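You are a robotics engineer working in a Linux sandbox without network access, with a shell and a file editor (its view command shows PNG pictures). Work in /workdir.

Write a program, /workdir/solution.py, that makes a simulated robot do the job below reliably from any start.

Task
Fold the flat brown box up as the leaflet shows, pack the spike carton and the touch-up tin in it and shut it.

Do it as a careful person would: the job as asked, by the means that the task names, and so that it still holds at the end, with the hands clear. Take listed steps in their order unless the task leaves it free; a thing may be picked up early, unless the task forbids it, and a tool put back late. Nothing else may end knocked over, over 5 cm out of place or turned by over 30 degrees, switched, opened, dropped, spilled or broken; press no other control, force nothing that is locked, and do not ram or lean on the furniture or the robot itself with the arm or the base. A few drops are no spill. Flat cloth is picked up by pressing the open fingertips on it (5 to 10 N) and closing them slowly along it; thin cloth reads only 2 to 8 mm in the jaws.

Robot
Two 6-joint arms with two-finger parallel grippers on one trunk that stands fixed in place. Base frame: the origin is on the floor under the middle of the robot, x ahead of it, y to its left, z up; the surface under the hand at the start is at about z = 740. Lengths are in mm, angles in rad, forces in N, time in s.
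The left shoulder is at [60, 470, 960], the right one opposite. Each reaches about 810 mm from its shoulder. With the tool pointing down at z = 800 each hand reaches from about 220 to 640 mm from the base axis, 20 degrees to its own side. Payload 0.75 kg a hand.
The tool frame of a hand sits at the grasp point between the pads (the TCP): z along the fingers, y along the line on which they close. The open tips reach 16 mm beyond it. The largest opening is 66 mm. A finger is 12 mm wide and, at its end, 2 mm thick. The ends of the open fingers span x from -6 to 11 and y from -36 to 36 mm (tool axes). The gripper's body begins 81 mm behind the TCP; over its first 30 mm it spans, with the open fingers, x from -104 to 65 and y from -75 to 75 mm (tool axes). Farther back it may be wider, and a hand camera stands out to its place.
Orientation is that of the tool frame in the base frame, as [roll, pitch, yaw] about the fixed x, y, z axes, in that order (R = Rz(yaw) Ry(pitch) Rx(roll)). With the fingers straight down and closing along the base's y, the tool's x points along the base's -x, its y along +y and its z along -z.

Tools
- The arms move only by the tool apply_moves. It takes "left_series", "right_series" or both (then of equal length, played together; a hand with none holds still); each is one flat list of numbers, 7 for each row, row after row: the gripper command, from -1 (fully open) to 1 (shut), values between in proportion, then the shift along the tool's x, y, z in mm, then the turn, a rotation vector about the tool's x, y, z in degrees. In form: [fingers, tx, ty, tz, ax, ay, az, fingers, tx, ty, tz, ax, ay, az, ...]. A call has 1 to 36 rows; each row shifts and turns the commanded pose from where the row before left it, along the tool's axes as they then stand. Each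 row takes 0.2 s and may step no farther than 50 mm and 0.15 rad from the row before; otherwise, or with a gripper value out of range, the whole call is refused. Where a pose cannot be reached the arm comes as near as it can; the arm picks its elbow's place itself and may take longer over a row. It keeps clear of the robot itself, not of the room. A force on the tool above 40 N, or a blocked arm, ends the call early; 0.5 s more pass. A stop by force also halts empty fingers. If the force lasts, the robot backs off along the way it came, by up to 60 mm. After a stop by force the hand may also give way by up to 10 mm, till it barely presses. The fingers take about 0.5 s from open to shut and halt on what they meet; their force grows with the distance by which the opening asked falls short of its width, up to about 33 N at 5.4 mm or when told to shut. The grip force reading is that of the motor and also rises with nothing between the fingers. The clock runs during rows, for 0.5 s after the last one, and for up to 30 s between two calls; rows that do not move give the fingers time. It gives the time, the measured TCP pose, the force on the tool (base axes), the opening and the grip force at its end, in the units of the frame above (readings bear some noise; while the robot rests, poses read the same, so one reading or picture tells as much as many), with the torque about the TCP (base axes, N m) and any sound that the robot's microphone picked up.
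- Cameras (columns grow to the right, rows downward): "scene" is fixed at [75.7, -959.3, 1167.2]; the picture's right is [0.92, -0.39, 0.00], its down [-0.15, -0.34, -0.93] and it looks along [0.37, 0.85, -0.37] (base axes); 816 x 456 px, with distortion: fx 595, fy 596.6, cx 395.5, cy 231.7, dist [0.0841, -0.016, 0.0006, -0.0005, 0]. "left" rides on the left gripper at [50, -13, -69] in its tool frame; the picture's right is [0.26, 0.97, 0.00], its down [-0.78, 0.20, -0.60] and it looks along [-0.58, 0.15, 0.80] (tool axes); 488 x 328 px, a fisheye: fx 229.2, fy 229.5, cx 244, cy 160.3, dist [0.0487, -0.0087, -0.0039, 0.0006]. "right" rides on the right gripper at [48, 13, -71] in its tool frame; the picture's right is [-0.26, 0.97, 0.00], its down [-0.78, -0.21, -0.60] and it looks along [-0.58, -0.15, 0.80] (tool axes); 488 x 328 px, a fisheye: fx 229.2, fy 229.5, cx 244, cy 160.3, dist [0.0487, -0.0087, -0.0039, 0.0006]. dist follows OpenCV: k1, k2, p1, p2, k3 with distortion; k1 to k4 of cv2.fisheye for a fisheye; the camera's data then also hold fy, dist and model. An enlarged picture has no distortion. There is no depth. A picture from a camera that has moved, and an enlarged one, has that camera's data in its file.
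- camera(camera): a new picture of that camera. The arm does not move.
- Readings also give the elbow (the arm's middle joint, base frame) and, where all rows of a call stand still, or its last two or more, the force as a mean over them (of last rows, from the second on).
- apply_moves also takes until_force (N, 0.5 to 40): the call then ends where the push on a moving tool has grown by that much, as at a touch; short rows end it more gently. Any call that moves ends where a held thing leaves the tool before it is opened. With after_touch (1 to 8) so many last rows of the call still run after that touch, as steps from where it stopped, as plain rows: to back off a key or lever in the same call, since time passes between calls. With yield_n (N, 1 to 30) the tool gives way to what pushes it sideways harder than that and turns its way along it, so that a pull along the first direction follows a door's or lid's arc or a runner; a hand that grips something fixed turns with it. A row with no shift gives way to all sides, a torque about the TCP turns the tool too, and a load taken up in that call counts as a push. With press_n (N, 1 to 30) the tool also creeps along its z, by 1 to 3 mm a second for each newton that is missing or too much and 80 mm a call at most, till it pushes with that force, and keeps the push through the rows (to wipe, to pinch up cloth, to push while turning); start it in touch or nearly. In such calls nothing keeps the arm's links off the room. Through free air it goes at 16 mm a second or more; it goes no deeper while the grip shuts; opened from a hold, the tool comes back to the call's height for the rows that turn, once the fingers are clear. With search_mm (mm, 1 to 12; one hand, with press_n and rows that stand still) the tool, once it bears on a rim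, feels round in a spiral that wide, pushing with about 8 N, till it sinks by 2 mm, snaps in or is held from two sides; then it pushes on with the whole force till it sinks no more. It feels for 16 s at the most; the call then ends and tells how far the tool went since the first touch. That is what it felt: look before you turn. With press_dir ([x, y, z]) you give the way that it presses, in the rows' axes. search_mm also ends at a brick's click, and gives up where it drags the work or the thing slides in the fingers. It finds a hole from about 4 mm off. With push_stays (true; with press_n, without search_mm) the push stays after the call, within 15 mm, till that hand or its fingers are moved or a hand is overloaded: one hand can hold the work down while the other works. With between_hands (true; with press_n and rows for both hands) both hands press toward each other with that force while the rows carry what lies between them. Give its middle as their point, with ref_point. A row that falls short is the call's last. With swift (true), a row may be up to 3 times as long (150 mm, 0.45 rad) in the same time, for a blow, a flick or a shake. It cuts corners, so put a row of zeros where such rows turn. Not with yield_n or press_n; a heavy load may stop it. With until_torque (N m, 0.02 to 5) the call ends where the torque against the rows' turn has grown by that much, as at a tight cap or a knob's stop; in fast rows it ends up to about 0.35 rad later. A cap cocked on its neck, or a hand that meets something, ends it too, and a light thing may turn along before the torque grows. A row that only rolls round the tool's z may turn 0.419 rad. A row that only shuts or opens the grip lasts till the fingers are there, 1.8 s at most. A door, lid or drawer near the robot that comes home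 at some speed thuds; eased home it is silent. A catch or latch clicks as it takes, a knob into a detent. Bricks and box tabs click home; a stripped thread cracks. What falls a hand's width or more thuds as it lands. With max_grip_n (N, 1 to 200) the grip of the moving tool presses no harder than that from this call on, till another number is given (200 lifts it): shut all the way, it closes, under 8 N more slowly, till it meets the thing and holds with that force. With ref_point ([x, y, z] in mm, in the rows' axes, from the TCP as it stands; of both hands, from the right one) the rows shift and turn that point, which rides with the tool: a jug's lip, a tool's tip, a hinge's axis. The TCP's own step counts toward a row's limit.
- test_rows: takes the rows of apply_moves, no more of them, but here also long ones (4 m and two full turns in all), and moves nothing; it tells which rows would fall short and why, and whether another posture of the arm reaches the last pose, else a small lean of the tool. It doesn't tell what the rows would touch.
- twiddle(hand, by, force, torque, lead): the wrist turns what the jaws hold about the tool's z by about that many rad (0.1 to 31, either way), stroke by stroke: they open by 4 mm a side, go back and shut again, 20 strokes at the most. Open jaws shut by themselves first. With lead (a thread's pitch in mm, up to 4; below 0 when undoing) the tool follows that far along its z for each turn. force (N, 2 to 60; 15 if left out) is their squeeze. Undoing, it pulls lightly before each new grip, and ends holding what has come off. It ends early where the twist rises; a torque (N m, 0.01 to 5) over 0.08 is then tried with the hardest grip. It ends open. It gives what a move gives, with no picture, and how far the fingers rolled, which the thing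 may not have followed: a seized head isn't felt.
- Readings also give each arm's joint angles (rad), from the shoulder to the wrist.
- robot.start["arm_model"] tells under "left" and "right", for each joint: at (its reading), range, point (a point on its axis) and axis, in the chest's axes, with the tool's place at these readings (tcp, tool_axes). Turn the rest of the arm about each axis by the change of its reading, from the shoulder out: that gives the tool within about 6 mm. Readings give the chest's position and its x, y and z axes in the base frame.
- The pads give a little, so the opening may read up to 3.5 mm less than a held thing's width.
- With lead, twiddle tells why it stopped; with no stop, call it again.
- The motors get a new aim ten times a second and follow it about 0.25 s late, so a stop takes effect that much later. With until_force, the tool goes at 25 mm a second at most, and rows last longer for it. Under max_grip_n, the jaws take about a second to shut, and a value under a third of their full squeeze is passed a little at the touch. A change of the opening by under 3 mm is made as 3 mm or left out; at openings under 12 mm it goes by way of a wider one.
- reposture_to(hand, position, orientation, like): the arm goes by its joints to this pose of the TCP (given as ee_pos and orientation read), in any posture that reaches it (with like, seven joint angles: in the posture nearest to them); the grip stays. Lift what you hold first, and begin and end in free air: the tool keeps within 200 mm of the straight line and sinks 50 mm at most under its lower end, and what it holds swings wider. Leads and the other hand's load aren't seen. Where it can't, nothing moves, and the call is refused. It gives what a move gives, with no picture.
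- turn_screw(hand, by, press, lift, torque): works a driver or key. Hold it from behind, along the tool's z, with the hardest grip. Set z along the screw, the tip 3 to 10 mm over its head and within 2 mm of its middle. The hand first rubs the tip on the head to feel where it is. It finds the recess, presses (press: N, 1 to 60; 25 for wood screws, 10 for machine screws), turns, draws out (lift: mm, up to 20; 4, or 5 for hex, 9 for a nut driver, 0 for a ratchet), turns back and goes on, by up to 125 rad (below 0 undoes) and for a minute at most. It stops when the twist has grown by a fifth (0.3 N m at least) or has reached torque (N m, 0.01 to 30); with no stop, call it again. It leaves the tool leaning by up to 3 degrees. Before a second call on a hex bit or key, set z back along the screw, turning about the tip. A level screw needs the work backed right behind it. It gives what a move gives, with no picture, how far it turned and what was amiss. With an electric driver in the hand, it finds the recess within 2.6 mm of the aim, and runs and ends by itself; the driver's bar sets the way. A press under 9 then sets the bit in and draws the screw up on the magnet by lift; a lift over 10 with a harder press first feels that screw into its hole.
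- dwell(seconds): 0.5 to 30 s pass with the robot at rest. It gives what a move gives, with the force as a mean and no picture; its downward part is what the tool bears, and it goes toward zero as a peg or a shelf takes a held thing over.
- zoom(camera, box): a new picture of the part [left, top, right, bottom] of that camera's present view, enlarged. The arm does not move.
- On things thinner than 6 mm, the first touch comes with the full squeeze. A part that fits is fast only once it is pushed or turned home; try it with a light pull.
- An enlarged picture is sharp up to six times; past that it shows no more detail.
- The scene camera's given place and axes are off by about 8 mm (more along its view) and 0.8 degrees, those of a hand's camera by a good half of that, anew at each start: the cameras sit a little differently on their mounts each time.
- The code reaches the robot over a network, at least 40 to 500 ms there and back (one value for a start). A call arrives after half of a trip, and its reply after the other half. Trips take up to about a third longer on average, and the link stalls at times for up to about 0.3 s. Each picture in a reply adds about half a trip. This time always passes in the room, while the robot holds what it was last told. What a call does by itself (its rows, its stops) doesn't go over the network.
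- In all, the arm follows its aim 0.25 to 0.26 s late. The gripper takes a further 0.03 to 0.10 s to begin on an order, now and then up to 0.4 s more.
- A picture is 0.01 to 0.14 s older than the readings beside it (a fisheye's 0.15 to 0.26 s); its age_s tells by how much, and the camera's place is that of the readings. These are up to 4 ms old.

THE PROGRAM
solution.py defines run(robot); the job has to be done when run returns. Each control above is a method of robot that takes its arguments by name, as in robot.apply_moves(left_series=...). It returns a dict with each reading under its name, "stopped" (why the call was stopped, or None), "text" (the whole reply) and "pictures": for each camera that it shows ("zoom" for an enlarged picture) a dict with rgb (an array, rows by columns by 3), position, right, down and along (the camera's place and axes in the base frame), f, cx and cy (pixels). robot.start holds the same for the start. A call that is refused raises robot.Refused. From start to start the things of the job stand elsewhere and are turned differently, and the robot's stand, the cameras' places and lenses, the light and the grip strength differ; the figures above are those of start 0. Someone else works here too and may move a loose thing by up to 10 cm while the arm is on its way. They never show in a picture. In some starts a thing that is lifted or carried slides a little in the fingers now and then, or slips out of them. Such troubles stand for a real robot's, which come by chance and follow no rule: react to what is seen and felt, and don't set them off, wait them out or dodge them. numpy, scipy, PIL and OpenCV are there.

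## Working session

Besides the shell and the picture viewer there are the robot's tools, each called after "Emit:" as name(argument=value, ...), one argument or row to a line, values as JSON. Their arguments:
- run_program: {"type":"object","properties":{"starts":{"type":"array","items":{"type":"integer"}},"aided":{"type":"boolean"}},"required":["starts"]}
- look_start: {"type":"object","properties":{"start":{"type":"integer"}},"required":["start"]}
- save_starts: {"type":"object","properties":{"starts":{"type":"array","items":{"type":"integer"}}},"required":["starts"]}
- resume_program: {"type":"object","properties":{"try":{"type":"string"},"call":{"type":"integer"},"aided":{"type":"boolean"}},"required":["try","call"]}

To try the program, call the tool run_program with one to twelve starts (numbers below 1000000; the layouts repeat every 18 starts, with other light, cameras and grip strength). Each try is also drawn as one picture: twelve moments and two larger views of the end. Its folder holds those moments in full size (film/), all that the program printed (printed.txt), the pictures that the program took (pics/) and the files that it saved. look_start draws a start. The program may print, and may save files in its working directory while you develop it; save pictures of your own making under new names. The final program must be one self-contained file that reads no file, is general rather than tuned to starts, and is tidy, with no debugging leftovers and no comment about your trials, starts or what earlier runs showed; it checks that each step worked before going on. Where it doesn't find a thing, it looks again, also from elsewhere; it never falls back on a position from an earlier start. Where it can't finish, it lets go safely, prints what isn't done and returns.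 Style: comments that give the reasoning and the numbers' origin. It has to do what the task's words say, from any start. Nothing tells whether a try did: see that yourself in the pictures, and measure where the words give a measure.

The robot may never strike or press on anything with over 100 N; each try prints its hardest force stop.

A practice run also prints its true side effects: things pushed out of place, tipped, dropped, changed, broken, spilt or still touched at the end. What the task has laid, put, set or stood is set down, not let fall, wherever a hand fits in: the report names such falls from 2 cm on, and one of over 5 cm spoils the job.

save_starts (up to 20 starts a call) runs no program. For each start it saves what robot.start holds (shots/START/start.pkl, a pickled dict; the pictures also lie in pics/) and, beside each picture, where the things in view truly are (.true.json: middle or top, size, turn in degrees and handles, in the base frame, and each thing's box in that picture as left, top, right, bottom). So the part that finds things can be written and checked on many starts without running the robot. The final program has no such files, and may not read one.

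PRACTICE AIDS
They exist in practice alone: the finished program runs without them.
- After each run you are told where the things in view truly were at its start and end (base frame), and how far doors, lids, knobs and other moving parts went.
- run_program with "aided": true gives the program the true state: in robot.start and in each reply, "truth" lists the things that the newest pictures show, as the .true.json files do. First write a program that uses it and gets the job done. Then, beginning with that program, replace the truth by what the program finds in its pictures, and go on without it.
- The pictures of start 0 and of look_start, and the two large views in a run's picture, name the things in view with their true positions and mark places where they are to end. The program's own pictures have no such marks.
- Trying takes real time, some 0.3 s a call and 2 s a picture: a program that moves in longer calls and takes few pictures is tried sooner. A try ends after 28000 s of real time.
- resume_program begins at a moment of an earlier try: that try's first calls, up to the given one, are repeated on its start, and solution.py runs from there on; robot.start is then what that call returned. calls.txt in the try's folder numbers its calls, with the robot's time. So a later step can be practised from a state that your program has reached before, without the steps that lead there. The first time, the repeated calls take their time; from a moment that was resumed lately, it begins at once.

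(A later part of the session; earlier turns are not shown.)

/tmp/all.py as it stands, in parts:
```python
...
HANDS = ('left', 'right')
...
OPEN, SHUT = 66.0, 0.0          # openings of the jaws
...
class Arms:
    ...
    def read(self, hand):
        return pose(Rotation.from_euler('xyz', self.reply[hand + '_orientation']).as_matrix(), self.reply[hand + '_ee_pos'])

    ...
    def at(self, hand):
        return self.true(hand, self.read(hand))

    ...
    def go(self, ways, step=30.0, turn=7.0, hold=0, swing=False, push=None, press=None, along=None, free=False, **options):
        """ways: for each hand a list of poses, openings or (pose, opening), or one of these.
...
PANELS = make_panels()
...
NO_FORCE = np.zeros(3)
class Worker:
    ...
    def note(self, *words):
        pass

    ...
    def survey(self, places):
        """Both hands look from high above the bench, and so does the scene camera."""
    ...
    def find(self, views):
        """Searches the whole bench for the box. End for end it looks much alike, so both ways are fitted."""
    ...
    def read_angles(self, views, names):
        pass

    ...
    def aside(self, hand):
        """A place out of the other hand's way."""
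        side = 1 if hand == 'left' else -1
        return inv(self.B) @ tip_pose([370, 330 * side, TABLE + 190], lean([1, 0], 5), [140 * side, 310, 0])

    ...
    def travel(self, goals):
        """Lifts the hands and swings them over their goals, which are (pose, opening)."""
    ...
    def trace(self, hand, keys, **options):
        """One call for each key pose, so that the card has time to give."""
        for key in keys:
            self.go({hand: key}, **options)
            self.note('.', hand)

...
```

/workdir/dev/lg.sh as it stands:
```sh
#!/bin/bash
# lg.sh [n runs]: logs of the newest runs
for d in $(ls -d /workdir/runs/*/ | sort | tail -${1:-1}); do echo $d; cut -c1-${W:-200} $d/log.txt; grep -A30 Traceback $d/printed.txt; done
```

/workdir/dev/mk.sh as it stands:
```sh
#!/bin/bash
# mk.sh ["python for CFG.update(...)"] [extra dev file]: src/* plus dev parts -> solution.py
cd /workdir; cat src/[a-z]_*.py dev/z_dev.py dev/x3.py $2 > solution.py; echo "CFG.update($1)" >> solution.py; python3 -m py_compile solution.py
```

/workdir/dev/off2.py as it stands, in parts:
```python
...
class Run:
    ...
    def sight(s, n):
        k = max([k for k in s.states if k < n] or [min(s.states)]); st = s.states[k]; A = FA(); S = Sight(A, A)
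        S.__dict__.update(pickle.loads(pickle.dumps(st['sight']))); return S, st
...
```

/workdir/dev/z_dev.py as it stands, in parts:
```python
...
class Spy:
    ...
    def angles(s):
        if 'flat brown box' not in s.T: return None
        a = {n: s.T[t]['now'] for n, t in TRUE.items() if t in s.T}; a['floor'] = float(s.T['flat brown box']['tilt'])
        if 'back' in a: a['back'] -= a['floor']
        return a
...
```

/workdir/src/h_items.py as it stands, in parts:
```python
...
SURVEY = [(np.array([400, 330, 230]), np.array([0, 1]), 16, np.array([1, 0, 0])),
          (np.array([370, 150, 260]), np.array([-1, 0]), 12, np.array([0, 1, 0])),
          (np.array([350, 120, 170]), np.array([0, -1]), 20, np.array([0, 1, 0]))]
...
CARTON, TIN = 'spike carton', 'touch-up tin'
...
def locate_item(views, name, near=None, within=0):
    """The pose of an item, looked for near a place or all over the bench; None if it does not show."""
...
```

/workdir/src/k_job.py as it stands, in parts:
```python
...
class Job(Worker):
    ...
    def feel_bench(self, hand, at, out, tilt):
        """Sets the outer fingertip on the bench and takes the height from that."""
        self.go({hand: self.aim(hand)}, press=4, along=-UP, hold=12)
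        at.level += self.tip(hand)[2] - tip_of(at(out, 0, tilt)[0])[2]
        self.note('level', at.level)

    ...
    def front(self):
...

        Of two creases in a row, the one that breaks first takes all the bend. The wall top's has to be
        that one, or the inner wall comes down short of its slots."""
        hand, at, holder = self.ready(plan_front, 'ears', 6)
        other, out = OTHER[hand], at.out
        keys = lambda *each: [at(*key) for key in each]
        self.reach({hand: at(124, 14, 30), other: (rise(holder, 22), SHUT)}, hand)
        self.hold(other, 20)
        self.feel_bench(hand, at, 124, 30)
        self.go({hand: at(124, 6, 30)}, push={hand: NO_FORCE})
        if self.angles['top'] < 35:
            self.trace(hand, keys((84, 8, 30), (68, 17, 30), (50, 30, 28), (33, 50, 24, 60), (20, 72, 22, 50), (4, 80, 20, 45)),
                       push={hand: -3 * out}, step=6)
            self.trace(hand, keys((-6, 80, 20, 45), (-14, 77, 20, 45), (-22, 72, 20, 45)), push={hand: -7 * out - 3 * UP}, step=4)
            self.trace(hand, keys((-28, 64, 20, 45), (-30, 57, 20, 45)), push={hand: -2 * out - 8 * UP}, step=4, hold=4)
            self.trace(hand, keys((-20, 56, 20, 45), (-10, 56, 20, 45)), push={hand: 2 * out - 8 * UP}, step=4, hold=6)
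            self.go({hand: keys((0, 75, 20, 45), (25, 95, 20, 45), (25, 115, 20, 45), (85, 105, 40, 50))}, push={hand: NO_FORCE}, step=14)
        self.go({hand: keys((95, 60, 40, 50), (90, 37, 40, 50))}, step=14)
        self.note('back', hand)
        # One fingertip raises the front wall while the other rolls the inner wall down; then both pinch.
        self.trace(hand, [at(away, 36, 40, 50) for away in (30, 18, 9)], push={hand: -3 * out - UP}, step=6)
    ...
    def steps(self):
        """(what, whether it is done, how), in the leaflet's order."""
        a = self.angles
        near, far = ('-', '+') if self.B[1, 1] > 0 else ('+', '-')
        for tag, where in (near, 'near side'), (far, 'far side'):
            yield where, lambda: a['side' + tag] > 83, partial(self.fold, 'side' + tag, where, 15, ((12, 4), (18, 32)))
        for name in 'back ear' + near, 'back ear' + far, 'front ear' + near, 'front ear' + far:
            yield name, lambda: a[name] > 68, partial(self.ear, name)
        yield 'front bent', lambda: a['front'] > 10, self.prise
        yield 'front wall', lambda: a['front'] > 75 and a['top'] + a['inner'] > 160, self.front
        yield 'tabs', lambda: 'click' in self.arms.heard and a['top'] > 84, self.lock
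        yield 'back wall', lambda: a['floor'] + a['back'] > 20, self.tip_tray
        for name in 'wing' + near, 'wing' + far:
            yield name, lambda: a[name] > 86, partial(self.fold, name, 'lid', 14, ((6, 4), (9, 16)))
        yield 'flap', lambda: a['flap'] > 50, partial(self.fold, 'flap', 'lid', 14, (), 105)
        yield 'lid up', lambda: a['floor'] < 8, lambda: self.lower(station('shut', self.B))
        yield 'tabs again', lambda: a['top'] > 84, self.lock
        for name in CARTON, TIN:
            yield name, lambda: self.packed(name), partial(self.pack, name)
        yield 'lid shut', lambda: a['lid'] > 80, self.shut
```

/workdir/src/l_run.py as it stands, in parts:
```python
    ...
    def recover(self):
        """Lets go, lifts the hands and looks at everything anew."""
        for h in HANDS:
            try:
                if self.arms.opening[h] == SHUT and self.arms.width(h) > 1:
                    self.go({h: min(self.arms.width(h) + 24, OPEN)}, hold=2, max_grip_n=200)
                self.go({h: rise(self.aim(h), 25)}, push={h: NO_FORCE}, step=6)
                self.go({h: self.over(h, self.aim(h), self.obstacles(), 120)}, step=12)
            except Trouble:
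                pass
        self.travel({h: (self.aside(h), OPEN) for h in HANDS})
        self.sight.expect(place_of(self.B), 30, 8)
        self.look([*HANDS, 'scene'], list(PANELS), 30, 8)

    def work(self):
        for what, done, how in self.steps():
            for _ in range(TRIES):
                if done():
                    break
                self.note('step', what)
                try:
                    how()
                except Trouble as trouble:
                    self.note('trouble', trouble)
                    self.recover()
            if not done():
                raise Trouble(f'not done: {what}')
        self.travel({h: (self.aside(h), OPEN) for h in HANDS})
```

Emit:
resume_program(
  try="075_start3",
  call=365,
  aided=true,
)

```text
start 3: the program ran to its end; ended at 868 s after 51 calls; force stops 0; side effects: none; picture: runs/079_start3/film.png
truly, at the start (base frame, mm): flat brown box middle [442.0, 9.0, 742.0], turned -164.0 degrees; spike carton middle [620.0, 271.0, 750.0], turned 24.0 degrees; flat brown box inside top [442.0, 8.0, 743.0], turned -164.0 degrees; touch-up tin middle [347.0, 264.0, 750.0], turned 120.0 degrees; flat brown box right side middle [333.0, -23.0, 742.0], turned to -0.0 degrees (shut 90.0, open 0.0); flat brown box right front ear middle [303.0, 81.0, 742.0], turned to -0.0 degrees (shut 90.0, open 0.0); flat brown box right back ear middle [364.0, -126.0, 742.0], turned to -0.0 degrees (shut 90.0, open 0.0); flat brown box inner wall middle [395.0, 170.0, 742.0], turned to 0.0 degrees (shut 90.0, open 0.0); flat brown box wall top middle [403.0, 142.0, 742.0], turned to -0.0 degrees (shut 90.0, open 0.0); flat brown box front wall middle [411.0, 113.0, 742.0], turned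 to 0.0 degrees (shut 90.0, open 0.0); flat brown box back wall middle [473.0, -94.0, 742.0], turned to -0.1 degrees (shut 90.0, open 0.0); flat brown box right lid wing middle [404.0, -225.0, 741.0], turned to -0.0 degrees (shut 90.0, open 0.0); flat brown box left front ear middle [520.0, 144.0, 742.0], turned to -0.0 degrees (shut 90.0, open 0.0); flat brown box left side middle [551.0, 41.0, 742.0], turned to -0.0 degrees (shut 90.0, open 0.0); flat brown box lid middle [502.0, -193.0, 741.0], turned to 0.1 degrees (shut 90.0, open 0.0); flat brown box left back ear middle [581.0, -62.0, 742.0], turned to -0.0 degrees (shut 90.0, open 0.0)
truly, at the end (base frame, mm): flat brown box middle [408.0, 16.0, 741.0], turned -179.0 degrees; flat brown box inside top [408.0, 14.0, 743.0], turned -179.0 degrees; blue spike middle [503.0, -434.0, 785.0], turned -81.0 degrees; blue spike middle [552.0, -425.0, 785.0], turned -81.0 degrees; blue spike middle [603.0, -416.0, 785.0], turned -81.0 degrees; drilled block middle [579.0, -421.0, 760.0], turned -81.0 degrees; flat brown box wall top middle [407.0, 94.0, 795.0], turned to 87.0 degrees (shut 90.0, open 0.0); flat brown box front wall middle [407.0, 97.0, 768.0], turned to 89.5 degrees (shut 90.0, open 0.0); flat brown box right front ear middle [350.0, 93.0, 768.0], turned to 89.6 degrees (shut 90.0, open 0.0); flat brown box inner wall middle [407.0, 90.0, 769.0], turned to 92.3 degrees (shut 90.0, open 0.0); flat brown box lid flap middle [407.0, 86.0, 766.0], turned to 85.1 degrees (shut 90.0, open 0.0); blue spike middle [657.0, -410.0, 785.0], turned -81.0 degrees; flat brown box back wall middle [409.0, -67.0, 768.0], turned to 87.8 degrees (shut 90.0, open 0.0); flat brown box right back ear middle [352.0,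 -64.0, 768.0], turned to 89.5 degrees (shut 90.0, open 0.0); flat brown box lid middle [408.0, 8.0, 791.0], turned to 94.6 degrees (shut 90.0, open 0.0); flat brown box right side middle [321.0, 14.0, 768.0], turned to 89.7 degrees (shut 90.0, open 0.0)
truly, parts that move: flat brown box right side turns from 90 (shut) to 0 (open) degrees: -0 at the start, -0 to 89.7 on the way, 89.7 at the end; flat brown box right front ear turns from 90 (shut) to 0 (open) degrees: -0 at the start, -0 to 89.6 on the way, 89.6 at the end; flat brown box right back ear turns from 90 (shut) to 0 (open) degrees: -0 at the start, -0 to 90 on the way, 89.5 at the end; flat brown box inner wall turns from 90 (shut) to 0 (open) degrees: 0 at the start, 0 to 92.3 on the way, 92.3 at the end; flat brown box wall top turns from 90 (shut) to 0 (open) degrees: -0 at the start, -0 to 87 on the way, 87 at the end; flat brown box front wall turns from 90 (shut) to 0 (open) degrees: 0 at the start, 0 to 89.5 on the way, 89.5 at the end; flat brown box back wall turns from 90 (shut) to 0 (open) degrees: -0.1 at the start, -0.1 to 90.5 on the way, 87.8 at the end; flat brown box right lid wing turns from 90 (shut) to 0 (open) degrees: -0 at the start, -0 to 99.1 on the way, 98.4 at the end
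```

```bash
cd /workdir; dev/lg.sh | sed -n '/==== lid shut/,$p'
```

```text
388 ==== lid shut  t=798 real=33
388 plan m=35 right | 
391 look l 0.88/65 err(-2,3,1) d(0,0,0) | 
393 ready L(0,-87,41)(0,0,-1) w0 f(3,-2,3) R(-3,299,51)(-1,-2,-4) w66 f(1,0,2) | 
395 close R(-6,72,77)(-4,3,-3) w66 f(4,5,3) | BW=90 L=40 be+=90 be-=90 box(407,20,-179)d(0,-2,0)
396 close R(-5,58,63)(-3,1,1) w66 f(2,5,4) | L=60 tin(437,11,753,0,0)
397 up L(1,-79,125)(1,0,0) w0 f(4,-4,2) R(-3,56,63)(-1,-1,0) w66 f(2,4,3) | box(405,22,-179)d(2,-2,0) ton(377,11,753,-89,0)
398 tuck L(-2,-72,111)(-2,0,1) w0 f(5,-6,2) R(0,52,63)(2,-5,0) w66 f(0,2,3) | BW=88 L=64 LF=80 box(404,24,-180)d(1,-2,-1)
399 tuck L(-2,-66,107)(-2,0,2) w0 f(4,-7,3) R(0,52,63)(2,-5,0) w66 f(-1,2,2) | L=66 LF=98
400 tuck L(4,-58,97)(4,4,0) w0 f(3,-6,3) R(0,54,63)(2,-3,2) w66 f(-2,2,2) | BW=85 L=68 LF=119
401 tuck L(5,-60,85)(5,5,1) w0 f(-1,-1,3) R(0,53,61)(2,-4,5) w66 f(-1,2,5) | 
402 tuck L(1,-66,70)(1,0,-2) w0 f(-1,-2,1) R(0,53,53)(2,-4,3) w66 f(-1,1,6) | L=76 LF=112
403 tuck L(0,-69,61)(0,-1,0) w0 f(0,-2,2) R(0,53,48)(2,-4,1) w66 f(0,-1,7) | L=80 LF=109
404 let go L(-6,-92,66)(-6,-6,0) w0 f(-4,3,-4) R(-7,66,40)(-5,9,-6) w66 f(0,-2,4) | BW=87 L=88 LF=90 box(408,16,-179)d(-4,8,1) ton(380,5,753,-89,0) tin(438,5,753,0,0)
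407 press L(0,-48,54)(-1,-2,0) w0 f(-1,-1,4) | L=94 LF=86
408 press L(0,-48,51)(-1,-2,0) w0 f(1,-2,8) | 
415 look ls 1.00/72,1.00/202 err(0,2,0) d(-3,4,0) | 
DONE 
end n=416 t=868 real=105
```

```bash
cd /workdir; python3 - <<'EOF'
p='src/k_job.py'; s=open(p).read()
s=s.replace('''        self.feel_bench(hand, at, 124, 30)
        self.go({hand: at(124, 6, 30)}, push={hand: NO_FORCE})
        if self.angles['top'] < 35:
            self.trace(hand, keys((84, 8, 30),''','''        if self.angles['top'] < 35:
            self.go({hand: at(122, 6, 30)}, free=True)
            self.trace(hand, keys((84, 7, 30),''')
s=s.replace("yield 'tabs', lambda: 'click' in self.arms.heard and a['top'] > 84, self.lock","yield 'tabs', lambda: 'click' in self.arms.heard, self.lock")
open(p,'w').write(s)
p='src/l_run.py'; s=open(p).read()
a=s.index("        self.travel({h: (self.aside(h), OPEN) for h in HANDS})\n        self.sight.expect"); b=s.index("    def work")
s=s[:a]+'''        self.travel({h: (self.aside(h), OPEN) for h in HANDS})
        views = self.survey(SURVEY)
        self.read_angles(views, list(PANELS))
        self.find(views)
        for name in CARTON, TIN:
            found = locate_item(views, name)
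            self.note('item', name, found)
            if found is not None:
                self.items[name] = found

'''+s[b:]
open(p,'w').write(s)
EOF
dev/mk.sh ""
```

```text
(no output)
```

Emit:
run_program(
  starts=[0,1,4,5,7,8,10,11,13,15,16,17],
  aided=true,
)

```text
start 0: the program ran to its end; ended at 152 s after 88 calls; force stops 2, the hardest at 42 N; side effects: none; picture: runs/080_start0/film.png
truly, at the start (base frame, mm): flat brown box middle [348.0, -198.0, 742.0], turned -157.0 degrees; spike carton middle [417.0, 92.0, 750.0], turned 35.0 degrees; flat brown box inside top [349.0, -199.0, 743.0], turned -157.0 degrees; touch-up tin middle [304.0, 113.0, 750.0], turned -9.0 degrees; flat brown box back wall middle [391.0, -298.0, 742.0], turned to -0.1 degrees (shut 90.0, open 0.0); flat brown box right side middle [244.0, -242.0, 742.0], turned to -0.0 degrees (shut 90.0, open 0.0); flat brown box right back ear middle [287.0, -341.0, 742.0], turned to -0.0 degrees (shut 90.0, open 0.0); flat brown box left side middle [453.0, -154.0, 742.0], turned to -0.0 degrees (shut 90.0, open 0.0); flat brown box inner wall middle [283.0, -44.0, 742.0], turned to 0.0 degrees (shut 90.0, open 0.0); flat brown box front wall middle [306.0, -98.0, 742.0], turned to 0.0 degrees (shut 90.0, open 0.0); flat brown box left back ear middle [495.0, -253.0, 742.0], turned to -0.0 degrees (shut 90.0, open 0.0); flat brown box left front ear middle [410.0, -55.0, 742.0], turned to -0.0 degrees (shut 90.0, open 0.0); flat brown box wall top middle [294.0, -71.0, 742.0], turned to -0.0 degrees (shut 90.0, open 0.0); flat brown box right front ear middle [202.0, -143.0, 742.0], turned to -0.0 degrees (shut 90.0, open 0.0); flat brown box lid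 middle [431.0, -392.0, 741.0], turned to 0.1 degrees (shut 90.0, open 0.0); flat brown box right lid wing middle [338.0, -435.0, 741.0], turned to -0.0 degrees (shut 90.0, open 0.0)
truly, at the end (base frame, mm): flat brown box middle [412.0, -46.0, 741.0], turned -164.0 degrees; spike carton middle [572.0, 186.0, 750.0], turned 0.0 degrees; flat brown box inside top [412.0, -48.0, 743.0], turned -164.0 degrees; touch-up tin middle [601.0, 96.0, 750.0], turned -39.0 degrees; flat brown box inner wall middle [365.0, 115.0, 742.0], turned to 0.0 degrees (shut 90.0, open 0.0); flat brown box wall top middle [373.0, 86.0, 742.0], turned to 0.9 degrees (shut 90.0, open 0.0); flat brown box right back ear middle [333.0, -181.0, 742.0], turned to 0.3 degrees (shut 90.0, open 0.0); flat brown box right side middle [303.0, -78.0, 742.0], turned to 0.4 degrees (shut 90.0, open 0.0); flat brown box front wall middle [381.0, 58.0, 742.0], turned to 0.1 degrees (shut 90.0, open 0.0); flat brown box back wall middle [442.0, -150.0, 741.0], turned to 0.0 degrees (shut 90.0, open 0.0); flat brown box right front ear middle [273.0, 25.0, 742.0], turned to 0.3 degrees (shut 90.0, open 0.0); flat brown box left front ear middle [490.0, 89.0, 742.0], turned to 0.3 degrees (shut 90.0, open 0.0); flat brown box right lid wing middle [373.0, -281.0, 742.0], turned to 0.3 degrees (shut 90.0, open 0.0); flat brown box lid middle [470.0, -249.0, 741.0], turned to -0.0 degrees (shut 90.0, open 0.0); flat brown box left back ear middle [550.0, -118.0, 742.0], turned to 0.3 degrees (shut 90.0, open 0.0); flat brown box left side middle [520.0, -15.0, 742.0], turned to 0.4 degrees (shut 90.0, open 0.0)
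truly, parts that move: flat brown box back wall turns from 90 (shut) to 0 (open) degrees: -0.1 at the start, -0.1 to -0 on the way, 0 at the end; flat brown box right side turns from 90 (shut) to 0 (open) degrees: -0 at the start, -0 to 0.4 on the way, 0.4 at the end; flat brown box right back ear turns from 90 (shut) to 0 (open) degrees: -0 at the start, -0 to 0.3 on the way, 0.3 at the end; flat brown box left side turns from 90 (shut) to 0 (open) degrees: -0 at the start, -0 to 0.4 on the way, 0.4 at the end; flat brown box inner wall turns from 90 (shut) to 0 (open) degrees: 0 at the start, 0 to 0 on the way, 0 at the end; flat brown box front wall turns from 90 (shut) to 0 (open) degrees: 0 at the start, -0.1 to 0.1 on the way, 0.1 at the end; flat brown box left back ear turns from 90 (shut) to 0 (open) degrees: -0 at the start, -0 to 0.3 on the way, 0.3 at the end; flat brown box left front ear turns from 90 (shut) to 0 (open) degrees: -0 at the start, -0 to 0.3 on the way, 0.3 at the end

start 1: the program ran to its end; ended at 73 s after 48 calls; force stops 0; side effects: none; picture: runs/080_start1/film.png
truly, at the start (base frame, mm): flat brown box middle [442.0, -162.0, 741.0], turned -18.0 degrees; spike carton middle [582.0, 164.0, 752.0], turned -159.0 degrees; flat brown box inside top [443.0, -161.0, 743.0], turned -18.0 degrees; touch-up tin middle [325.0, 137.0, 750.0], turned 159.0 degrees; flat brown box left side middle [335.0, -127.0, 741.0], turned to -0.0 degrees (shut 90.0, open 0.0); flat brown box left front ear middle [301.0, -229.0, 741.0], turned to -0.0 degrees (shut 90.0, open 0.0); flat brown box front wall middle [408.0, -265.0, 741.0], turned to -0.0 degrees (shut 90.0, open 0.0); flat brown box wall top middle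 [399.0, -293.0, 741.0], turned to 0.0 degrees (shut 90.0, open 0.0); flat brown box inner wall middle [390.0, -321.0, 741.0], turned to 0.0 degrees (shut 90.0, open 0.0); flat brown box left back ear middle [368.0, -25.0, 741.0], turned to 0.0 degrees (shut 90.0, open 0.0); flat brown box back wall middle [476.0, -59.0, 741.0], turned to 0.0 degrees (shut 90.0, open 0.0); flat brown box right side middle [550.0, -197.0, 741.0], turned to 0.0 degrees (shut 90.0, open 0.0); flat brown box right front ear middle [516.0, -300.0, 741.0], turned to 0.0 degrees (shut 90.0, open 0.0); flat brown box right back ear middle [583.0, -95.0, 741.0], turned to 0.0 degrees (shut 90.0, open 0.0); flat brown box left lid wing middle [412.0, 74.0, 741.0], turned to 0.0 degrees (shut 90.0, open 0.0); flat brown box lid middle [508.0, 39.0, 741.0], turned to 0.0 degrees (shut 90.0, open 0.0)
truly, at the end (base frame, mm): flat brown box middle [444.0, -157.0, 742.0], turned -17.0 degrees; spike carton middle [587.0, 161.0, 767.0], turned -155.0 degrees; flat brown box inside top [445.0, -155.0, 743.0], turned -17.0 degrees; touch-up tin middle [325.0, 137.0, 750.0], turned 159.0 degrees; flat brown box left side middle [336.0, -123.0, 742.0], turned to 0.0 degrees (shut 90.0, open 0.0); flat brown box left lid wing middle [411.0, 79.0, 742.0], turned to -0.0 degrees (shut 90.0, open 0.0); flat brown box left front ear middle [304.0, -226.0, 742.0], turned to 0.0 degrees (shut 90.0, open 0.0); flat brown box left back ear middle [368.0, -20.0, 742.0], turned to 0.0 degrees (shut 90.0, open 0.0); flat brown box front wall middle [412.0, -260.0, 742.0], turned to 0.0 degrees (shut 90.0, open 0.0); flat brown box back wall middle [477.0, -53.0, 742.0], turned to -0.0 degrees (shut 90.0, open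 0.0); flat brown box wall top middle [403.0, -289.0, 742.0], turned to 0.0 degrees (shut 90.0, open 0.0); flat brown box lid middle [507.0, 45.0, 742.0], turned to 0.0 degrees (shut 90.0, open 0.0); flat brown box lid flap middle [537.0, 139.0, 742.0], turned to -0.2 degrees (shut 90.0, open 0.0); flat brown box inner wall middle [394.0, -317.0, 742.0], turned to -0.0 degrees (shut 90.0, open 0.0); flat brown box right side middle [552.0, -191.0, 742.0], turned to 0.0 degrees (shut 90.0, open 0.0); flat brown box right front ear middle [520.0, -293.0, 742.0], turned to 0.0 degrees (shut 90.0, open 0.0)
truly, parts that move: flat brown box left side turns from 90 (shut) to 0 (open) degrees: -0 at the start, -0 to -0 on the way, 0 at the end; flat brown box left front ear turns from 90 (shut) to 0 (open) degrees: -0 at the start, -0 to -0 on the way, 0 at the end; flat brown box front wall turns from 90 (shut) to 0 (open) degrees: -0 at the start, -0 to -0 on the way, 0 at the end; flat brown box wall top turns from 90 (shut) to 0 (open) degrees: 0 at the start, 0 to 0 on the way, 0 at the end; flat brown box inner wall turns from 90 (shut) to 0 (open) degrees: 0 at the start, 0 to 0 on the way, -0 at the end; flat brown box left back ear turns from 90 (shut) to 0 (open) degrees: 0 at the start, 0 to 0 on the way, 0 at the end; flat brown box back wall turns from 90 (shut) to 0 (open) degrees: 0 at the start, 0 to 0 on the way, -0 at the end; flat brown box right side turns from 90 (shut) to 0 (open) degrees: 0 at the start, 0 to 0 on the way, 0 at the end

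start 4: the program ran to its end; ended at 701 s after 383 calls; force stops 0; side effects: none; picture: runs/080_start4/film.png
truly, at the start (base frame, mm): flat brown box middle [428.0, -48.0, 741.0], turned 39.0 degrees; spike carton middle [625.0, 221.0, 750.0], turned 93.0 degrees; flat brown box inside top [427.0, -47.0, 743.0], turned 39.0 degrees; touch-up tin middle [354.0, 295.0, 750.0], turned -46.0 degrees; flat brown box right lid wing middle [374.0, 183.0, 741.0], turned to 0.0 degrees (shut 90.0, open 0.0); flat brown box right back ear middle [449.0, 106.0, 741.0], turned to 0.0 degrees (shut 90.0, open 0.0); flat brown box left back ear middle [273.0, -35.0, 741.0], turned to 0.0 degrees (shut 90.0, open 0.0); flat brown box lid middle [296.0, 116.0, 741.0], turned to 0.0 degrees (shut 90.0, open 0.0); flat brown box left side middle [340.0, -119.0, 741.0], turned to -0.0 degrees (shut 90.0, open 0.0); flat brown box lid flap middle [234.0, 193.0, 741.0], turned to 0.0 degrees (shut 90.0, open 0.0); flat brown box back wall middle [360.0, 36.0, 741.0], turned to -0.0 degrees (shut 90.0, open 0.0); flat brown box left lid wing middle [214.0, 55.0, 741.0], turned to 0.0 degrees (shut 90.0, open 0.0); flat brown box left front ear middle [407.0, -203.0, 741.0], turned to -0.0 degrees (shut 90.0, open 0.0); flat brown box right side middle [516.0, 22.0, 741.0], turned to -0.0 degrees (shut 90.0, open 0.0); flat brown box front wall middle [496.0, -133.0, 741.0], turned to -0.0 degrees (shut 90.0, open 0.0); flat brown box wall top middle [515.0, -156.0, 741.0], turned to -0.0 degrees (shut 90.0, open 0.0)
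truly, at the end (base frame, mm): flat brown box middle [408.0, -22.0, 741.0], turned -1.0 degrees; spike carton middle [625.0, 221.0, 750.0], turned 93.0 degrees; flat brown box inside top [408.0, -21.0, 743.0], turned -1.0 degrees; touch-up tin middle [242.0, 345.0, 750.0], turned -46.0 degrees; flat brown box left lid wing middle [333.0, 159.0, 834.0], turned to 98.8 degrees (shut 90.0, open 0.0); flat brown box lid flap middle [413.0, 226.0, 880.0], turned to 62.8 degrees (shut 90.0, open 0.0); flat brown box lid middle [412.0, 166.0, 815.0], turned to -0.5 degrees (shut 90.0, open 0.0); flat brown box wall top middle [407.0, -101.0, 796.0], turned to 73.6 degrees (shut 90.0, open 0.0); flat brown box left front ear middle [349.0, -100.0, 769.0], turned to 89.6 degrees (shut 90.0, open 0.0); flat brown box right lid wing middle [491.0, 156.0, 834.0], turned to 99.1 degrees (shut 90.0, open 0.0); flat brown box left back ear middle [352.0, 60.0, 769.0], turned to 84.0 degrees (shut 90.0, open 0.0); flat brown box inner wall middle [407.0, -97.0, 770.0], turned to 105.3 degrees (shut 90.0, open 0.0); flat brown box front wall middle [407.0, -104.0, 768.0], turned to 89.7 degrees (shut 90.0, open 0.0); flat brown box back wall middle [410.0, 81.0, 757.0], turned to 34.9 degrees (shut 90.0, open 0.0); flat brown box left side middle [321.0, -21.0, 768.0], turned to 88.7 degrees (shut 90.0, open 0.0); flat brown box right back ear middle [468.0, 58.0, 769.0], turned to 83.7 degrees (shut 90.0, open 0.0)
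truly, parts that move: flat brown box right lid wing turns from 90 (shut) to 0 (open) degrees: 0 at the start, 0 to 172 on the way, 99.1 at the end; flat brown box right back ear turns from 90 (shut) to 0 (open) degrees: 0 at the start, -78.5 to 138.8 on the way, 83.7 at the end; flat brown box left back ear turns from 90 (shut) to 0 (open) degrees: 0 at the start, -75.8 to 139.6 on the way, 84 at the end; flat brown box lid turns from 90 (shut) to 0 (open) degrees: 0 at the start, -0.5 to 1.8 on the way, -0.5 at the end; flat brown box left side turns from 90 (shut) to 0 (open) degrees: -0 at the start, -0 to 160.3 on the way, 88.7 at the end; flat brown box lid flap turns from 90 (shut) to 0 (open) degrees: 0 at the start, 0 to 112 on the way, 62.8 at the end; flat brown box back wall turns from 90 (shut) to 0 (open) degrees: -0 at the start, -1.4 to 89.7 on the way, 34.9 at the end; flat brown box left lid wing turns from 90 (shut) to 0 (open) degrees: 0 at the start, 0 to 172 on the way, 98.8 at the end

start 5: the program ran to its end; ended at 958 s after 448 calls; force stops 1, the hardest at 40 N; side effects: none; picture: runs/080_start5/film.png
truly, at the start (base frame, mm): flat brown box middle [474.0, -116.0, 742.0], turned -177.0 degrees; spike carton middle [405.0, 150.0, 750.0], turned -43.0 degrees; flat brown box inside top [474.0, -118.0, 743.0], turned -177.0 degrees; touch-up tin middle [600.0, 105.0, 750.0], turned -175.0 degrees; flat brown box right side middle [361.0, -121.0, 742.0], turned to -0.0 degrees (shut 90.0, open 0.0); flat brown box right back ear middle [366.0, -229.0, 742.0], turned to -0.0 degrees (shut 90.0, open 0.0); flat brown box right front ear middle [356.0, -14.0, 742.0], turned to -0.0 degrees (shut 90.0,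 open 0.0); flat brown box back wall middle [479.0, -224.0, 742.0], turned to -0.1 degrees (shut 90.0, open 0.0); flat brown box right lid wing middle [382.0, -335.0, 741.0], turned to -0.0 degrees (shut 90.0, open 0.0); flat brown box front wall middle [469.0, -8.0, 742.0], turned to 0.0 degrees (shut 90.0, open 0.0); flat brown box lid middle [484.0, -327.0, 741.0], turned to 0.1 degrees (shut 90.0, open 0.0); flat brown box wall top middle [467.0, 22.0, 742.0], turned to -0.0 degrees (shut 90.0, open 0.0); flat brown box inner wall middle [466.0, 51.0, 742.0], turned to 0.0 degrees (shut 90.0, open 0.0); flat brown box left side middle [587.0, -111.0, 742.0], turned to -0.0 degrees (shut 90.0, open 0.0); flat brown box left back ear middle [592.0, -218.0, 742.0], turned to -0.0 degrees (shut 90.0, open 0.0)
truly, at the end (base frame, mm): flat brown box middle [401.0, 17.0, 741.0], turned -179.0 degrees; flat brown box inside top [401.0, 16.0, 743.0], turned -179.0 degrees; blue spike middle [501.0, -505.0, 785.0], turned -90.0 degrees; blue spike middle [551.0, -505.0, 785.0], turned -90.0 degrees; flat brown box wall top middle [399.0, 96.0, 794.0], turned to 90.7 degrees (shut 90.0, open 0.0); flat brown box front wall middle [399.0, 99.0, 768.0], turned to 89.5 degrees (shut 90.0, open 0.0); flat brown box right front ear middle [342.0, 95.0, 768.0], turned to 89.6 degrees (shut 90.0, open 0.0); flat brown box inner wall middle [399.0, 92.0, 768.0], turned to 88.6 degrees (shut 90.0, open 0.0); flat brown box lid flap middle [399.0, 88.0, 766.0], turned to 85.1 degrees (shut 90.0, open 0.0); drilled block middle [578.0, -505.0, 760.0], turned -90.0 degrees; flat brown box back wall middle [402.0, -65.0, 768.0], turned to 87.8 degrees (shut 90.0, open 0.0); flat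 brown box right back ear middle [345.0, -62.0, 768.0], turned to 89.5 degrees (shut 90.0, open 0.0); blue spike middle [657.0, -505.0, 785.0], turned -90.0 degrees; flat brown box lid middle [401.0, 10.0, 791.0], turned to 94.7 degrees (shut 90.0, open 0.0); flat brown box right side middle [314.0, 16.0, 768.0], turned to 89.7 degrees (shut 90.0, open 0.0); flat brown box right lid wing middle [322.0, 11.0, 771.0], turned to 98.5 degrees (shut 90.0, open 0.0)
truly, parts that move: flat brown box right side turns from 90 (shut) to 0 (open) degrees: -0 at the start, -0 to 160.7 on the way, 89.7 at the end; flat brown box right back ear turns from 90 (shut) to 0 (open) degrees: -0 at the start, -77.4 to 141.4 on the way, 89.5 at the end; flat brown box right front ear turns from 90 (shut) to 0 (open) degrees: -0 at the start, -77.4 to 140.2 on the way, 89.6 at the end; flat brown box back wall turns from 90 (shut) to 0 (open) degrees: -0.1 at the start, -0.7 to 90.6 on the way, 87.8 at the end; flat brown box right lid wing turns from 90 (shut) to 0 (open) degrees: -0 at the start, -0 to 172 on the way, 98.5 at the end; flat brown box front wall turns from 90 (shut) to 0 (open) degrees: 0 at the start, -0.2 to 91.5 on the way, 89.5 at the end; flat brown box lid turns from 90 (shut) to 0 (open) degrees: 0.1 at the start, -0.9 to 94.7 on the way, 94.7 at the end; flat brown box wall top turns from 90 (shut) to 0 (open) degrees: -0 at the start, -0 to 98.6 on the way, 90.7 at the end

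start 7: the program ran to its end; ended at 264 s after 179 calls; force stops 0; side effects: none; picture: runs/080_start7/film.png
truly, at the start (base frame, mm): flat brown box middle [457.0, -117.0, 742.0], turned 137.0 degrees; spike carton middle [465.0, 167.0, 750.0], turned 102.0 degrees; flat brown box inside top [456.0, -118.0, 743.0], turned 137.0 degrees; touch-up tin middle [336.0, 133.0, 750.0], turned -59.0 degrees; flat brown box right front ear middle [448.0, 39.0, 742.0], turned to -0.0 degrees (shut 90.0, open 0.0); flat brown box right side middle [374.0, -40.0, 742.0], turned to -0.0 degrees (shut 90.0, open 0.0); flat brown box right back ear middle [301.0, -118.0, 742.0], turned to -0.0 degrees (shut 90.0, open 0.0); flat brown box wall top middle [551.0, -16.0, 742.0], turned to -0.0 degrees (shut 90.0, open 0.0); flat brown box inner wall middle [571.0, 5.0, 742.0], turned to 0.0 degrees (shut 90.0, open 0.0); flat brown box front wall middle [531.0, -38.0, 742.0], turned to 0.0 degrees (shut 90.0, open 0.0); flat brown box back wall middle [383.0, -196.0, 742.0], turned to -0.1 degrees (shut 90.0, open 0.0); flat brown box right lid wing middle [235.0, -204.0, 741.0], turned to -0.0 degrees (shut 90.0, open 0.0); flat brown box lid middle [312.0, -271.0, 741.0], turned to 0.1 degrees (shut 90.0, open 0.0); flat brown box left back ear middle [466.0, -273.0, 742.0], turned to -0.0 degrees (shut 90.0, open 0.0); flat brown box left side middle [539.0, -194.0, 742.0], turned to -0.0 degrees (shut 90.0, open 0.0); flat brown box left lid wing middle [385.0, -344.0, 741.0], turned to -0.0 degrees (shut 90.0, open 0.0)
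truly, at the end (base frame, mm): flat brown box middle [479.0, -147.0, 742.0], turned 138.0 degrees; spike carton middle [554.0, 205.0, 750.0], turned 91.0 degrees; flat brown box inside top [478.0, -148.0, 743.0], turned 138.0 degrees; touch-up tin middle [333.0, 277.0, 750.0], turned -59.0 degrees; flat brown box right back ear middle [335.0, -151.0, 769.0], turned to -41.1 degrees (shut 90.0, open 0.0); flat brown box right side middle [416.0, -90.0, 768.0], turned to 93.2 degrees (shut 90.0, open 0.0); flat brown box back wall middle [407.0, -227.0, 742.0], turned to -0.0 degrees (shut 90.0, open 0.0); flat brown box right front ear middle [469.0, -2.0, 769.0], turned to -41.1 degrees (shut 90.0, open 0.0); flat brown box right lid wing middle [259.0, -237.0, 742.0], turned to 0.3 degrees (shut 90.0, open 0.0); flat brown box lid middle [338.0, -303.0, 741.0], turned to 0.0 degrees (shut 90.0, open 0.0); flat brown box front wall middle [552.0, -66.0, 742.0], turned to 0.0 degrees (shut 90.0, open 0.0); flat brown box left back ear middle [491.0, -302.0, 742.0], turned to 0.0 degrees (shut 90.0, open 0.0); flat brown box wall top middle [572.0, -44.0, 742.0], turned to -0.0 degrees (shut 90.0, open 0.0); flat brown box left side middle [563.0, -222.0, 742.0], turned to 0.1 degrees (shut 90.0, open 0.0); flat brown box left lid wing middle [411.0, -375.0, 742.0], turned to 0.4 degrees (shut 90.0, open 0.0); flat brown box inner wall middle [591.0, -22.0, 742.0], turned to -0.0 degrees (shut 90.0, open 0.0)
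truly, parts that move: flat brown box right front ear turns from 90 (shut) to 0 (open) degrees: -0 at the start, -77.1 to 0.1 on the way, -41.1 at the end; flat brown box right side turns from 90 (shut) to 0 (open) degrees: -0 at the start, -0 to 160.6 on the way, 93.2 at the end; flat brown box right back ear turns from 90 (shut) to 0 (open) degrees: -0 at the start, -77 to 0.2 on the way, -41.1 at the end; flat brown box wall top turns from 90 (shut) to 0 (open) degrees: -0 at the start, -0 to -0 on the way, -0 at the end; flat brown box inner wall turns from 90 (shut) to 0 (open) degrees: 0 at the start, 0 to 0 on the way, -0 at the end; flat brown box front wall turns from 90 (shut) to 0 (open) degrees: 0 at the start, 0 to 0.1 on the way, 0 at the end; flat brown box back wall turns from 90 (shut) to 0 (open) degrees: -0.1 at the start, -0.1 to 0.1 on the way, -0 at the end; flat brown box right lid wing turns from 90 (shut) to 0 (open) degrees: -0 at the start, -0 to 0.3 on the way, 0.3 at the end

start 8: the program ran to its end; ended at 853 s after 452 calls; force stops 1, the hardest at 42 N; side effects: none; picture: runs/080_start8/film.png
truly, at the start (base frame, mm): flat brown box middle [413.0, -267.0, 742.0], turned 44.0 degrees; spike carton middle [475.0, 124.0, 750.0], turned 147.0 degrees; flat brown box inside top [412.0, -266.0, 743.0], turned 44.0 degrees; touch-up tin middle [355.0, 104.0, 750.0], turned -42.0 degrees; flat brown box right lid wing middle [337.0, -42.0, 741.0], turned to -0.0 degrees (shut 90.0, open 0.0); flat brown box back wall middle [338.0, -190.0, 742.0], turned to -0.1 degrees (shut 90.0, open 0.0); flat brown box left side middle [332.0, -346.0, 742.0], turned to -0.0 degrees (shut 90.0, open 0.0); flat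 brown box right back ear middle [419.0, -111.0, 742.0], turned to -0.0 degrees (shut 90.0, open 0.0); flat brown box lid middle [266.0, -116.0, 741.0], turned to 0.1 degrees (shut 90.0, open 0.0); flat brown box left back ear middle [257.0, -269.0, 742.0], turned to -0.0 degrees (shut 90.0, open 0.0); flat brown box lid flap middle [197.0, -46.0, 741.0], turned to -0.0 degrees (shut 90.0, open 0.0); flat brown box front wall middle [489.0, -345.0, 742.0], turned to 0.0 degrees (shut 90.0, open 0.0); flat brown box right side middle [494.0, -188.0, 742.0], turned to -0.0 degrees (shut 90.0, open 0.0); flat brown box left front ear middle [408.0, -423.0, 742.0], turned to -0.0 degrees (shut 90.0, open 0.0); flat brown box wall top middle [510.0, -366.0, 742.0], turned to -0.0 degrees (shut 90.0, open 0.0); flat brown box right front ear middle [569.0, -265.0, 742.0], turned to -0.0 degrees (shut 90.0, open 0.0)
truly, at the end (base frame, mm): flat brown box middle [402.0, -13.0, 741.0], turned 0.0 degrees; spike carton middle [602.0, 147.0, 750.0], turned -179.0 degrees; flat brown box inside top [402.0, -12.0, 743.0], turned 0.0 degrees; touch-up tin middle [601.0, 59.0, 750.0], turned -72.0 degrees; flat brown box left lid wing middle [325.0, 170.0, 831.0], turned to 99.2 degrees (shut 90.0, open 0.0); flat brown box lid middle [403.0, 177.0, 812.0], turned to -0.7 degrees (shut 90.0, open 0.0); flat brown box lid flap middle [404.0, 240.0, 875.0], turned to 62.4 degrees (shut 90.0, open 0.0); flat brown box wall top middle [401.0, -92.0, 796.0], turned to 72.9 degrees (shut 90.0, open 0.0); flat brown box left front ear middle [344.0, -91.0, 769.0], turned to 89.6 degrees (shut 90.0, open 0.0); flat brown box left back ear middle [345.0, 68.0, 769.0], turned to 83.8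 degrees (shut 90.0, open 0.0); flat brown box inner wall middle [401.0, -88.0, 770.0], turned to 106.0 degrees (shut 90.0, open 0.0); flat brown box right lid wing middle [482.0, 169.0, 831.0], turned to 99.5 degrees (shut 90.0, open 0.0); flat brown box front wall middle [401.0, -95.0, 768.0], turned to 89.7 degrees (shut 90.0, open 0.0); flat brown box back wall middle [403.0, 91.0, 756.0], turned to 33.3 degrees (shut 90.0, open 0.0); flat brown box left side middle [315.0, -13.0, 768.0], turned to 88.8 degrees (shut 90.0, open 0.0); flat brown box right back ear middle [461.0, 68.0, 769.0], turned to 83.3 degrees (shut 90.0, open 0.0)
truly, parts that move: flat brown box right lid wing turns from 90 (shut) to 0 (open) degrees: -0 at the start, -0 to 172 on the way, 99.5 at the end; flat brown box back wall turns from 90 (shut) to 0 (open) degrees: -0.1 at the start, -1.5 to 86.6 on the way, 33.3 at the end; flat brown box left side turns from 90 (shut) to 0 (open) degrees: -0 at the start, -0 to 160.7 on the way, 88.8 at the end; flat brown box right back ear turns from 90 (shut) to 0 (open) degrees: -0 at the start, -78.3 to 137.3 on the way, 83.3 at the end; flat brown box lid turns from 90 (shut) to 0 (open) degrees: 0.1 at the start, -14.5 to 0.7 on the way, -0.7 at the end; flat brown box left back ear turns from 90 (shut) to 0 (open) degrees: -0 at the start, -77 to 141.2 on the way, 83.8 at the end; flat brown box lid flap turns from 90 (shut) to 0 (open) degrees: -0 at the start, -0 to 111.6 on the way, 62.4 at the end; flat brown box front wall turns from 90 (shut) to 0 (open) degrees: 0 at the start, -0.5 to 91.2 on the way, 89.7 at the end

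start 10: the program ran to its end; ended at 128 s after 74 calls; force stops 2, the hardest at 44 N; side effects: none; picture: runs/080_start10/film.png
truly, at the start (base frame, mm): flat brown box middle [515.0, -237.0, 742.0], turned 2.0 degrees; spike carton middle [329.0, 101.0, 750.0], turned 56.0 degrees; flat brown box inside top [515.0, -236.0, 743.0], turned 2.0 degrees; touch-up tin middle [479.0, 228.0, 750.0], turned 146.0 degrees; flat brown box left lid wing middle [403.0, -27.0, 741.0], turned to -0.0 degrees (shut 90.0, open 0.0); flat brown box lid flap middle [502.0, 72.0, 741.0], turned to -0.0 degrees (shut 90.0, open 0.0); flat brown box left side middle [402.0, -242.0, 742.0], turned to -0.0 degrees (shut 90.0, open 0.0); flat brown box lid middle [506.0, -26.0, 741.0], turned to 0.1 degrees (shut 90.0, open 0.0); flat brown box left back ear middle [397.0, -135.0, 742.0], turned to -0.0 degrees (shut 90.0, open 0.0); flat brown box left front ear middle [406.0, -350.0, 742.0], turned to -0.0 degrees (shut 90.0, open 0.0); flat brown box back wall middle [510.0, -129.0, 742.0], turned to -0.1 degrees (shut 90.0, open 0.0); flat brown box front wall middle [519.0, -346.0, 742.0], turned to 0.0 degrees (shut 90.0, open 0.0); flat brown box wall top middle [520.0, -375.0, 742.0], turned to -0.0 degrees (shut 90.0, open 0.0); flat brown box right lid wing middle [608.0, -19.0, 741.0], turned to -0.0 degrees (shut 90.0, open 0.0); flat brown box inner wall middle [522.0, -405.0, 742.0], turned to 0.0 degrees (shut 90.0, open 0.0); flat brown box right side middle [628.0, -233.0, 742.0], turned to -0.0 degrees (shut 90.0, open 0.0)
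truly, at the end (base frame, mm): flat brown box middle [460.0, -156.0, 742.0], turned 11.0 degrees; spike carton middle [605.0, 225.0, 750.0], turned 90.0 degrees; flat brown box inside top [460.0, -155.0, 743.0], turned 11.0 degrees; touch-up tin middle [625.0, 124.0, 750.0], turned 176.0 degrees; flat brown box left side middle [349.0, -178.0, 742.0], turned to 0.2 degrees (shut 90.0, open 0.0); flat brown box lid flap middle [402.0, 148.0, 742.0], turned to 0.3 degrees (shut 90.0, open 0.0); flat brown box left back ear middle [329.0, -72.0, 742.0], turned to 0.2 degrees (shut 90.0, open 0.0); flat brown box left lid wing middle [319.0, 35.0, 742.0], turned to 0.4 degrees (shut 90.0, open 0.0); flat brown box lid middle [421.0, 51.0, 741.0], turned to 0.0 degrees (shut 90.0, open 0.0); flat brown box back wall middle [440.0, -50.0, 742.0], turned to -0.0 degrees (shut 90.0, open 0.0); flat brown box left front ear middle [369.0, -283.0, 742.0], turned to 0.2 degrees (shut 90.0, open 0.0); flat brown box right lid wing middle [521.0, 74.0, 742.0], turned to 0.3 degrees (shut 90.0, open 0.0); flat brown box front wall middle [481.0, -263.0, 742.0], turned to 0.2 degrees (shut 90.0, open 0.0); flat brown box wall top middle [486.0, -292.0, 742.0], turned to 0.0 degrees (shut 90.0, open 0.0); flat brown box right side middle [571.0, -135.0, 742.0], turned to 0.1 degrees (shut 90.0, open 0.0); flat brown box right back ear middle [551.0, -29.0, 742.0], turned to 0.2 degrees (shut 90.0, open 0.0)
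truly, parts that move: flat brown box left lid wing turns from 90 (shut) to 0 (open) degrees: -0 at the start, -0 to 0.4 on the way, 0.4 at the end; flat brown box lid flap turns from 90 (shut) to 0 (open) degrees: -0 at the start, -0 to 0.3 on the way, 0.3 at the end; flat brown box left side turns from 90 (shut) to 0 (open) degrees: -0 at the start, -0 to 0.2 on the way, 0.2 at the end; flat brown box lid turns from 90 (shut) to 0 (open) degrees: 0.1 at the start, 0 to 0.1 on the way, 0 at the end; flat brown box left back ear turns from 90 (shut) to 0 (open) degrees: -0 at the start, -0 to 0.2 on the way, 0.2 at the end; flat brown box left front ear turns from 90 (shut) to 0 (open) degrees: -0 at the start, -0 to 0.2 on the way, 0.2 at the end; flat brown box back wall turns from 90 (shut) to 0 (open) degrees: -0.1 at the start, -0.1 to -0 on the way, -0 at the end; flat brown box front wall turns from 90 (shut) to 0 (open) degrees: 0 at the start, 0 to 0.2 on the way, 0.2 at the end

start 11: the program ran to its end; ended at 95 s after 64 calls; force stops 0; side effects: touch up tin on the floor; touch up tin was dropped, not set down; touch-up tin was let fall 71 cm into its place; picture: runs/080_start11/film.png
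truly, at the start (base frame, mm): flat brown box middle [312.0, -172.0, 742.0], turned 7.0 degrees; spike carton middle [496.0, 125.0, 750.0], turned 173.0 degrees; flat brown box inside top [312.0, -170.0, 743.0], turned 7.0 degrees; touch-up tin middle [405.0, 221.0, 750.0], turned 28.0 degrees; flat brown box lid flap middle [274.0, 136.0, 741.0], turned to -0.0 degrees (shut 90.0, open 0.0); flat brown box right lid wing middle [388.0, 53.0, 741.0], turned to -0.0 degrees (shut 90.0, open 0.0); flat brown box lid middle [286.0, 38.0, 741.0], turned to 0.1 degrees (shut 90.0, open 0.0); flat brown box left lid wing middle [184.0, 29.0, 741.0], turned to -0.0 degrees (shut 90.0, open 0.0); flat brown box back wall middle [299.0, -64.0, 742.0], turned to -0.1 degrees (shut 90.0, open 0.0); flat brown box right back ear middle [411.0, -52.0, 742.0], turned to -0.0 degrees (shut 90.0, open 0.0); flat brown box left side middle [199.0, -186.0, 742.0], turned to -0.0 degrees (shut 90.0, open 0.0); flat brown box front wall middle [325.0, -279.0, 742.0], turned to 0.0 degrees (shut 90.0, open 0.0); flat brown box right side middle [424.0, -158.0, 742.0], turned to -0.0 degrees (shut 90.0, open 0.0); flat brown box wall top middle [328.0, -309.0, 742.0], turned to -0.0 degrees (shut 90.0, open 0.0); flat brown box left back ear middle [187.0, -79.0, 742.0], turned to -0.0 degrees (shut 90.0, open 0.0); flat brown box left front ear middle [213.0, -292.0, 742.0], turned to -0.0 degrees (shut 90.0, open 0.0)
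truly, at the end (base frame, mm): flat brown box middle [312.0, -172.0, 742.0], turned 7.0 degrees; spike carton middle [600.0, 229.0, 750.0], turned 89.0 degrees; flat brown box inside top [312.0, -170.0, 743.0], turned 7.0 degrees; flat brown box back wall middle [299.0, -64.0, 742.0], turned to -0.1 degrees (shut 90.0, open 0.0); flat brown box right side middle [424.0, -158.0, 742.0], turned to -0.0 degrees (shut 90.0, open 0.0); flat brown box lid flap middle [274.0, 136.0, 741.0], turned to -0.0 degrees (shut 90.0, open 0.0); flat brown box right lid wing middle [388.0, 53.0, 741.0], turned to -0.0 degrees (shut 90.0, open 0.0); flat brown box right back ear middle [411.0, -52.0, 742.0], turned to -0.0 degrees (shut 90.0, open 0.0); flat brown box lid middle [286.0, 38.0, 741.0], turned to 0.1 degrees (shut 90.0, open 0.0); flat brown box front wall middle [325.0, -279.0, 742.0], turned to 0.0 degrees (shut 90.0, open 0.0); flat brown box left side middle [199.0, -186.0, 742.0], turned to -0.0 degrees (shut 90.0, open 0.0); flat brown box right front ear middle [437.0, -265.0, 742.0], turned to -0.0 degrees (shut 90.0, open 0.0); flat brown box left back ear middle [187.0, -79.0, 742.0], turned to -0.0 degrees (shut 90.0, open 0.0); flat brown box wall top middle [328.0, -309.0, 742.0], turned to -0.0 degrees (shut 90.0, open 0.0); flat brown box left lid wing middle [184.0, 29.0, 741.0], turned to -0.0 degrees (shut 90.0, open 0.0); flat brown box inner wall middle [332.0, -338.0, 742.0], turned to 0.0 degrees (shut 90.0, open 0.0)
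truly, parts that move: flat brown box lid flap turns from 90 (shut) to 0 (open) degrees: -0 at the start, -0 to -0 on the way, -0 at the end; flat brown box right lid wing turns from 90 (shut) to 0 (open) degrees: -0 at the start, -0 to -0 on the way, -0 at the end; flat brown box lid turns from 90 (shut) to 0 (open) degrees: 0.1 at the start, 0.1 to 0.1 on the way, 0.1 at the end; flat brown box left lid wing turns from 90 (shut) to 0 (open) degrees: -0 at the start, -0 to -0 on the way, -0 at the end; flat brown box back wall turns from 90 (shut) to 0 (open) degrees: -0.1 at the start, -0.1 to -0.1 on the way, -0.1 at the end; flat brown box right back ear turns from 90 (shut) to 0 (open) degrees: -0 at the start, -0 to -0 on the way, -0 at the end; flat brown box left side turns from 90 (shut) to 0 (open) degrees: -0 at the start, -0 to -0 on the way, -0 at the end; flat brown box front wall turns from 90 (shut) to 0 (open) degrees: 0 at the start, 0 to 0 on the way, 0 at the end

start 13: the program ran to its end; ended at 100 s after 64 calls; force stops 0; side effects: touch up tin on the floor; touch up tin was dropped, not set down; touch-up tin was let fall 70 cm into its place; picture: runs/080_start13/film.png
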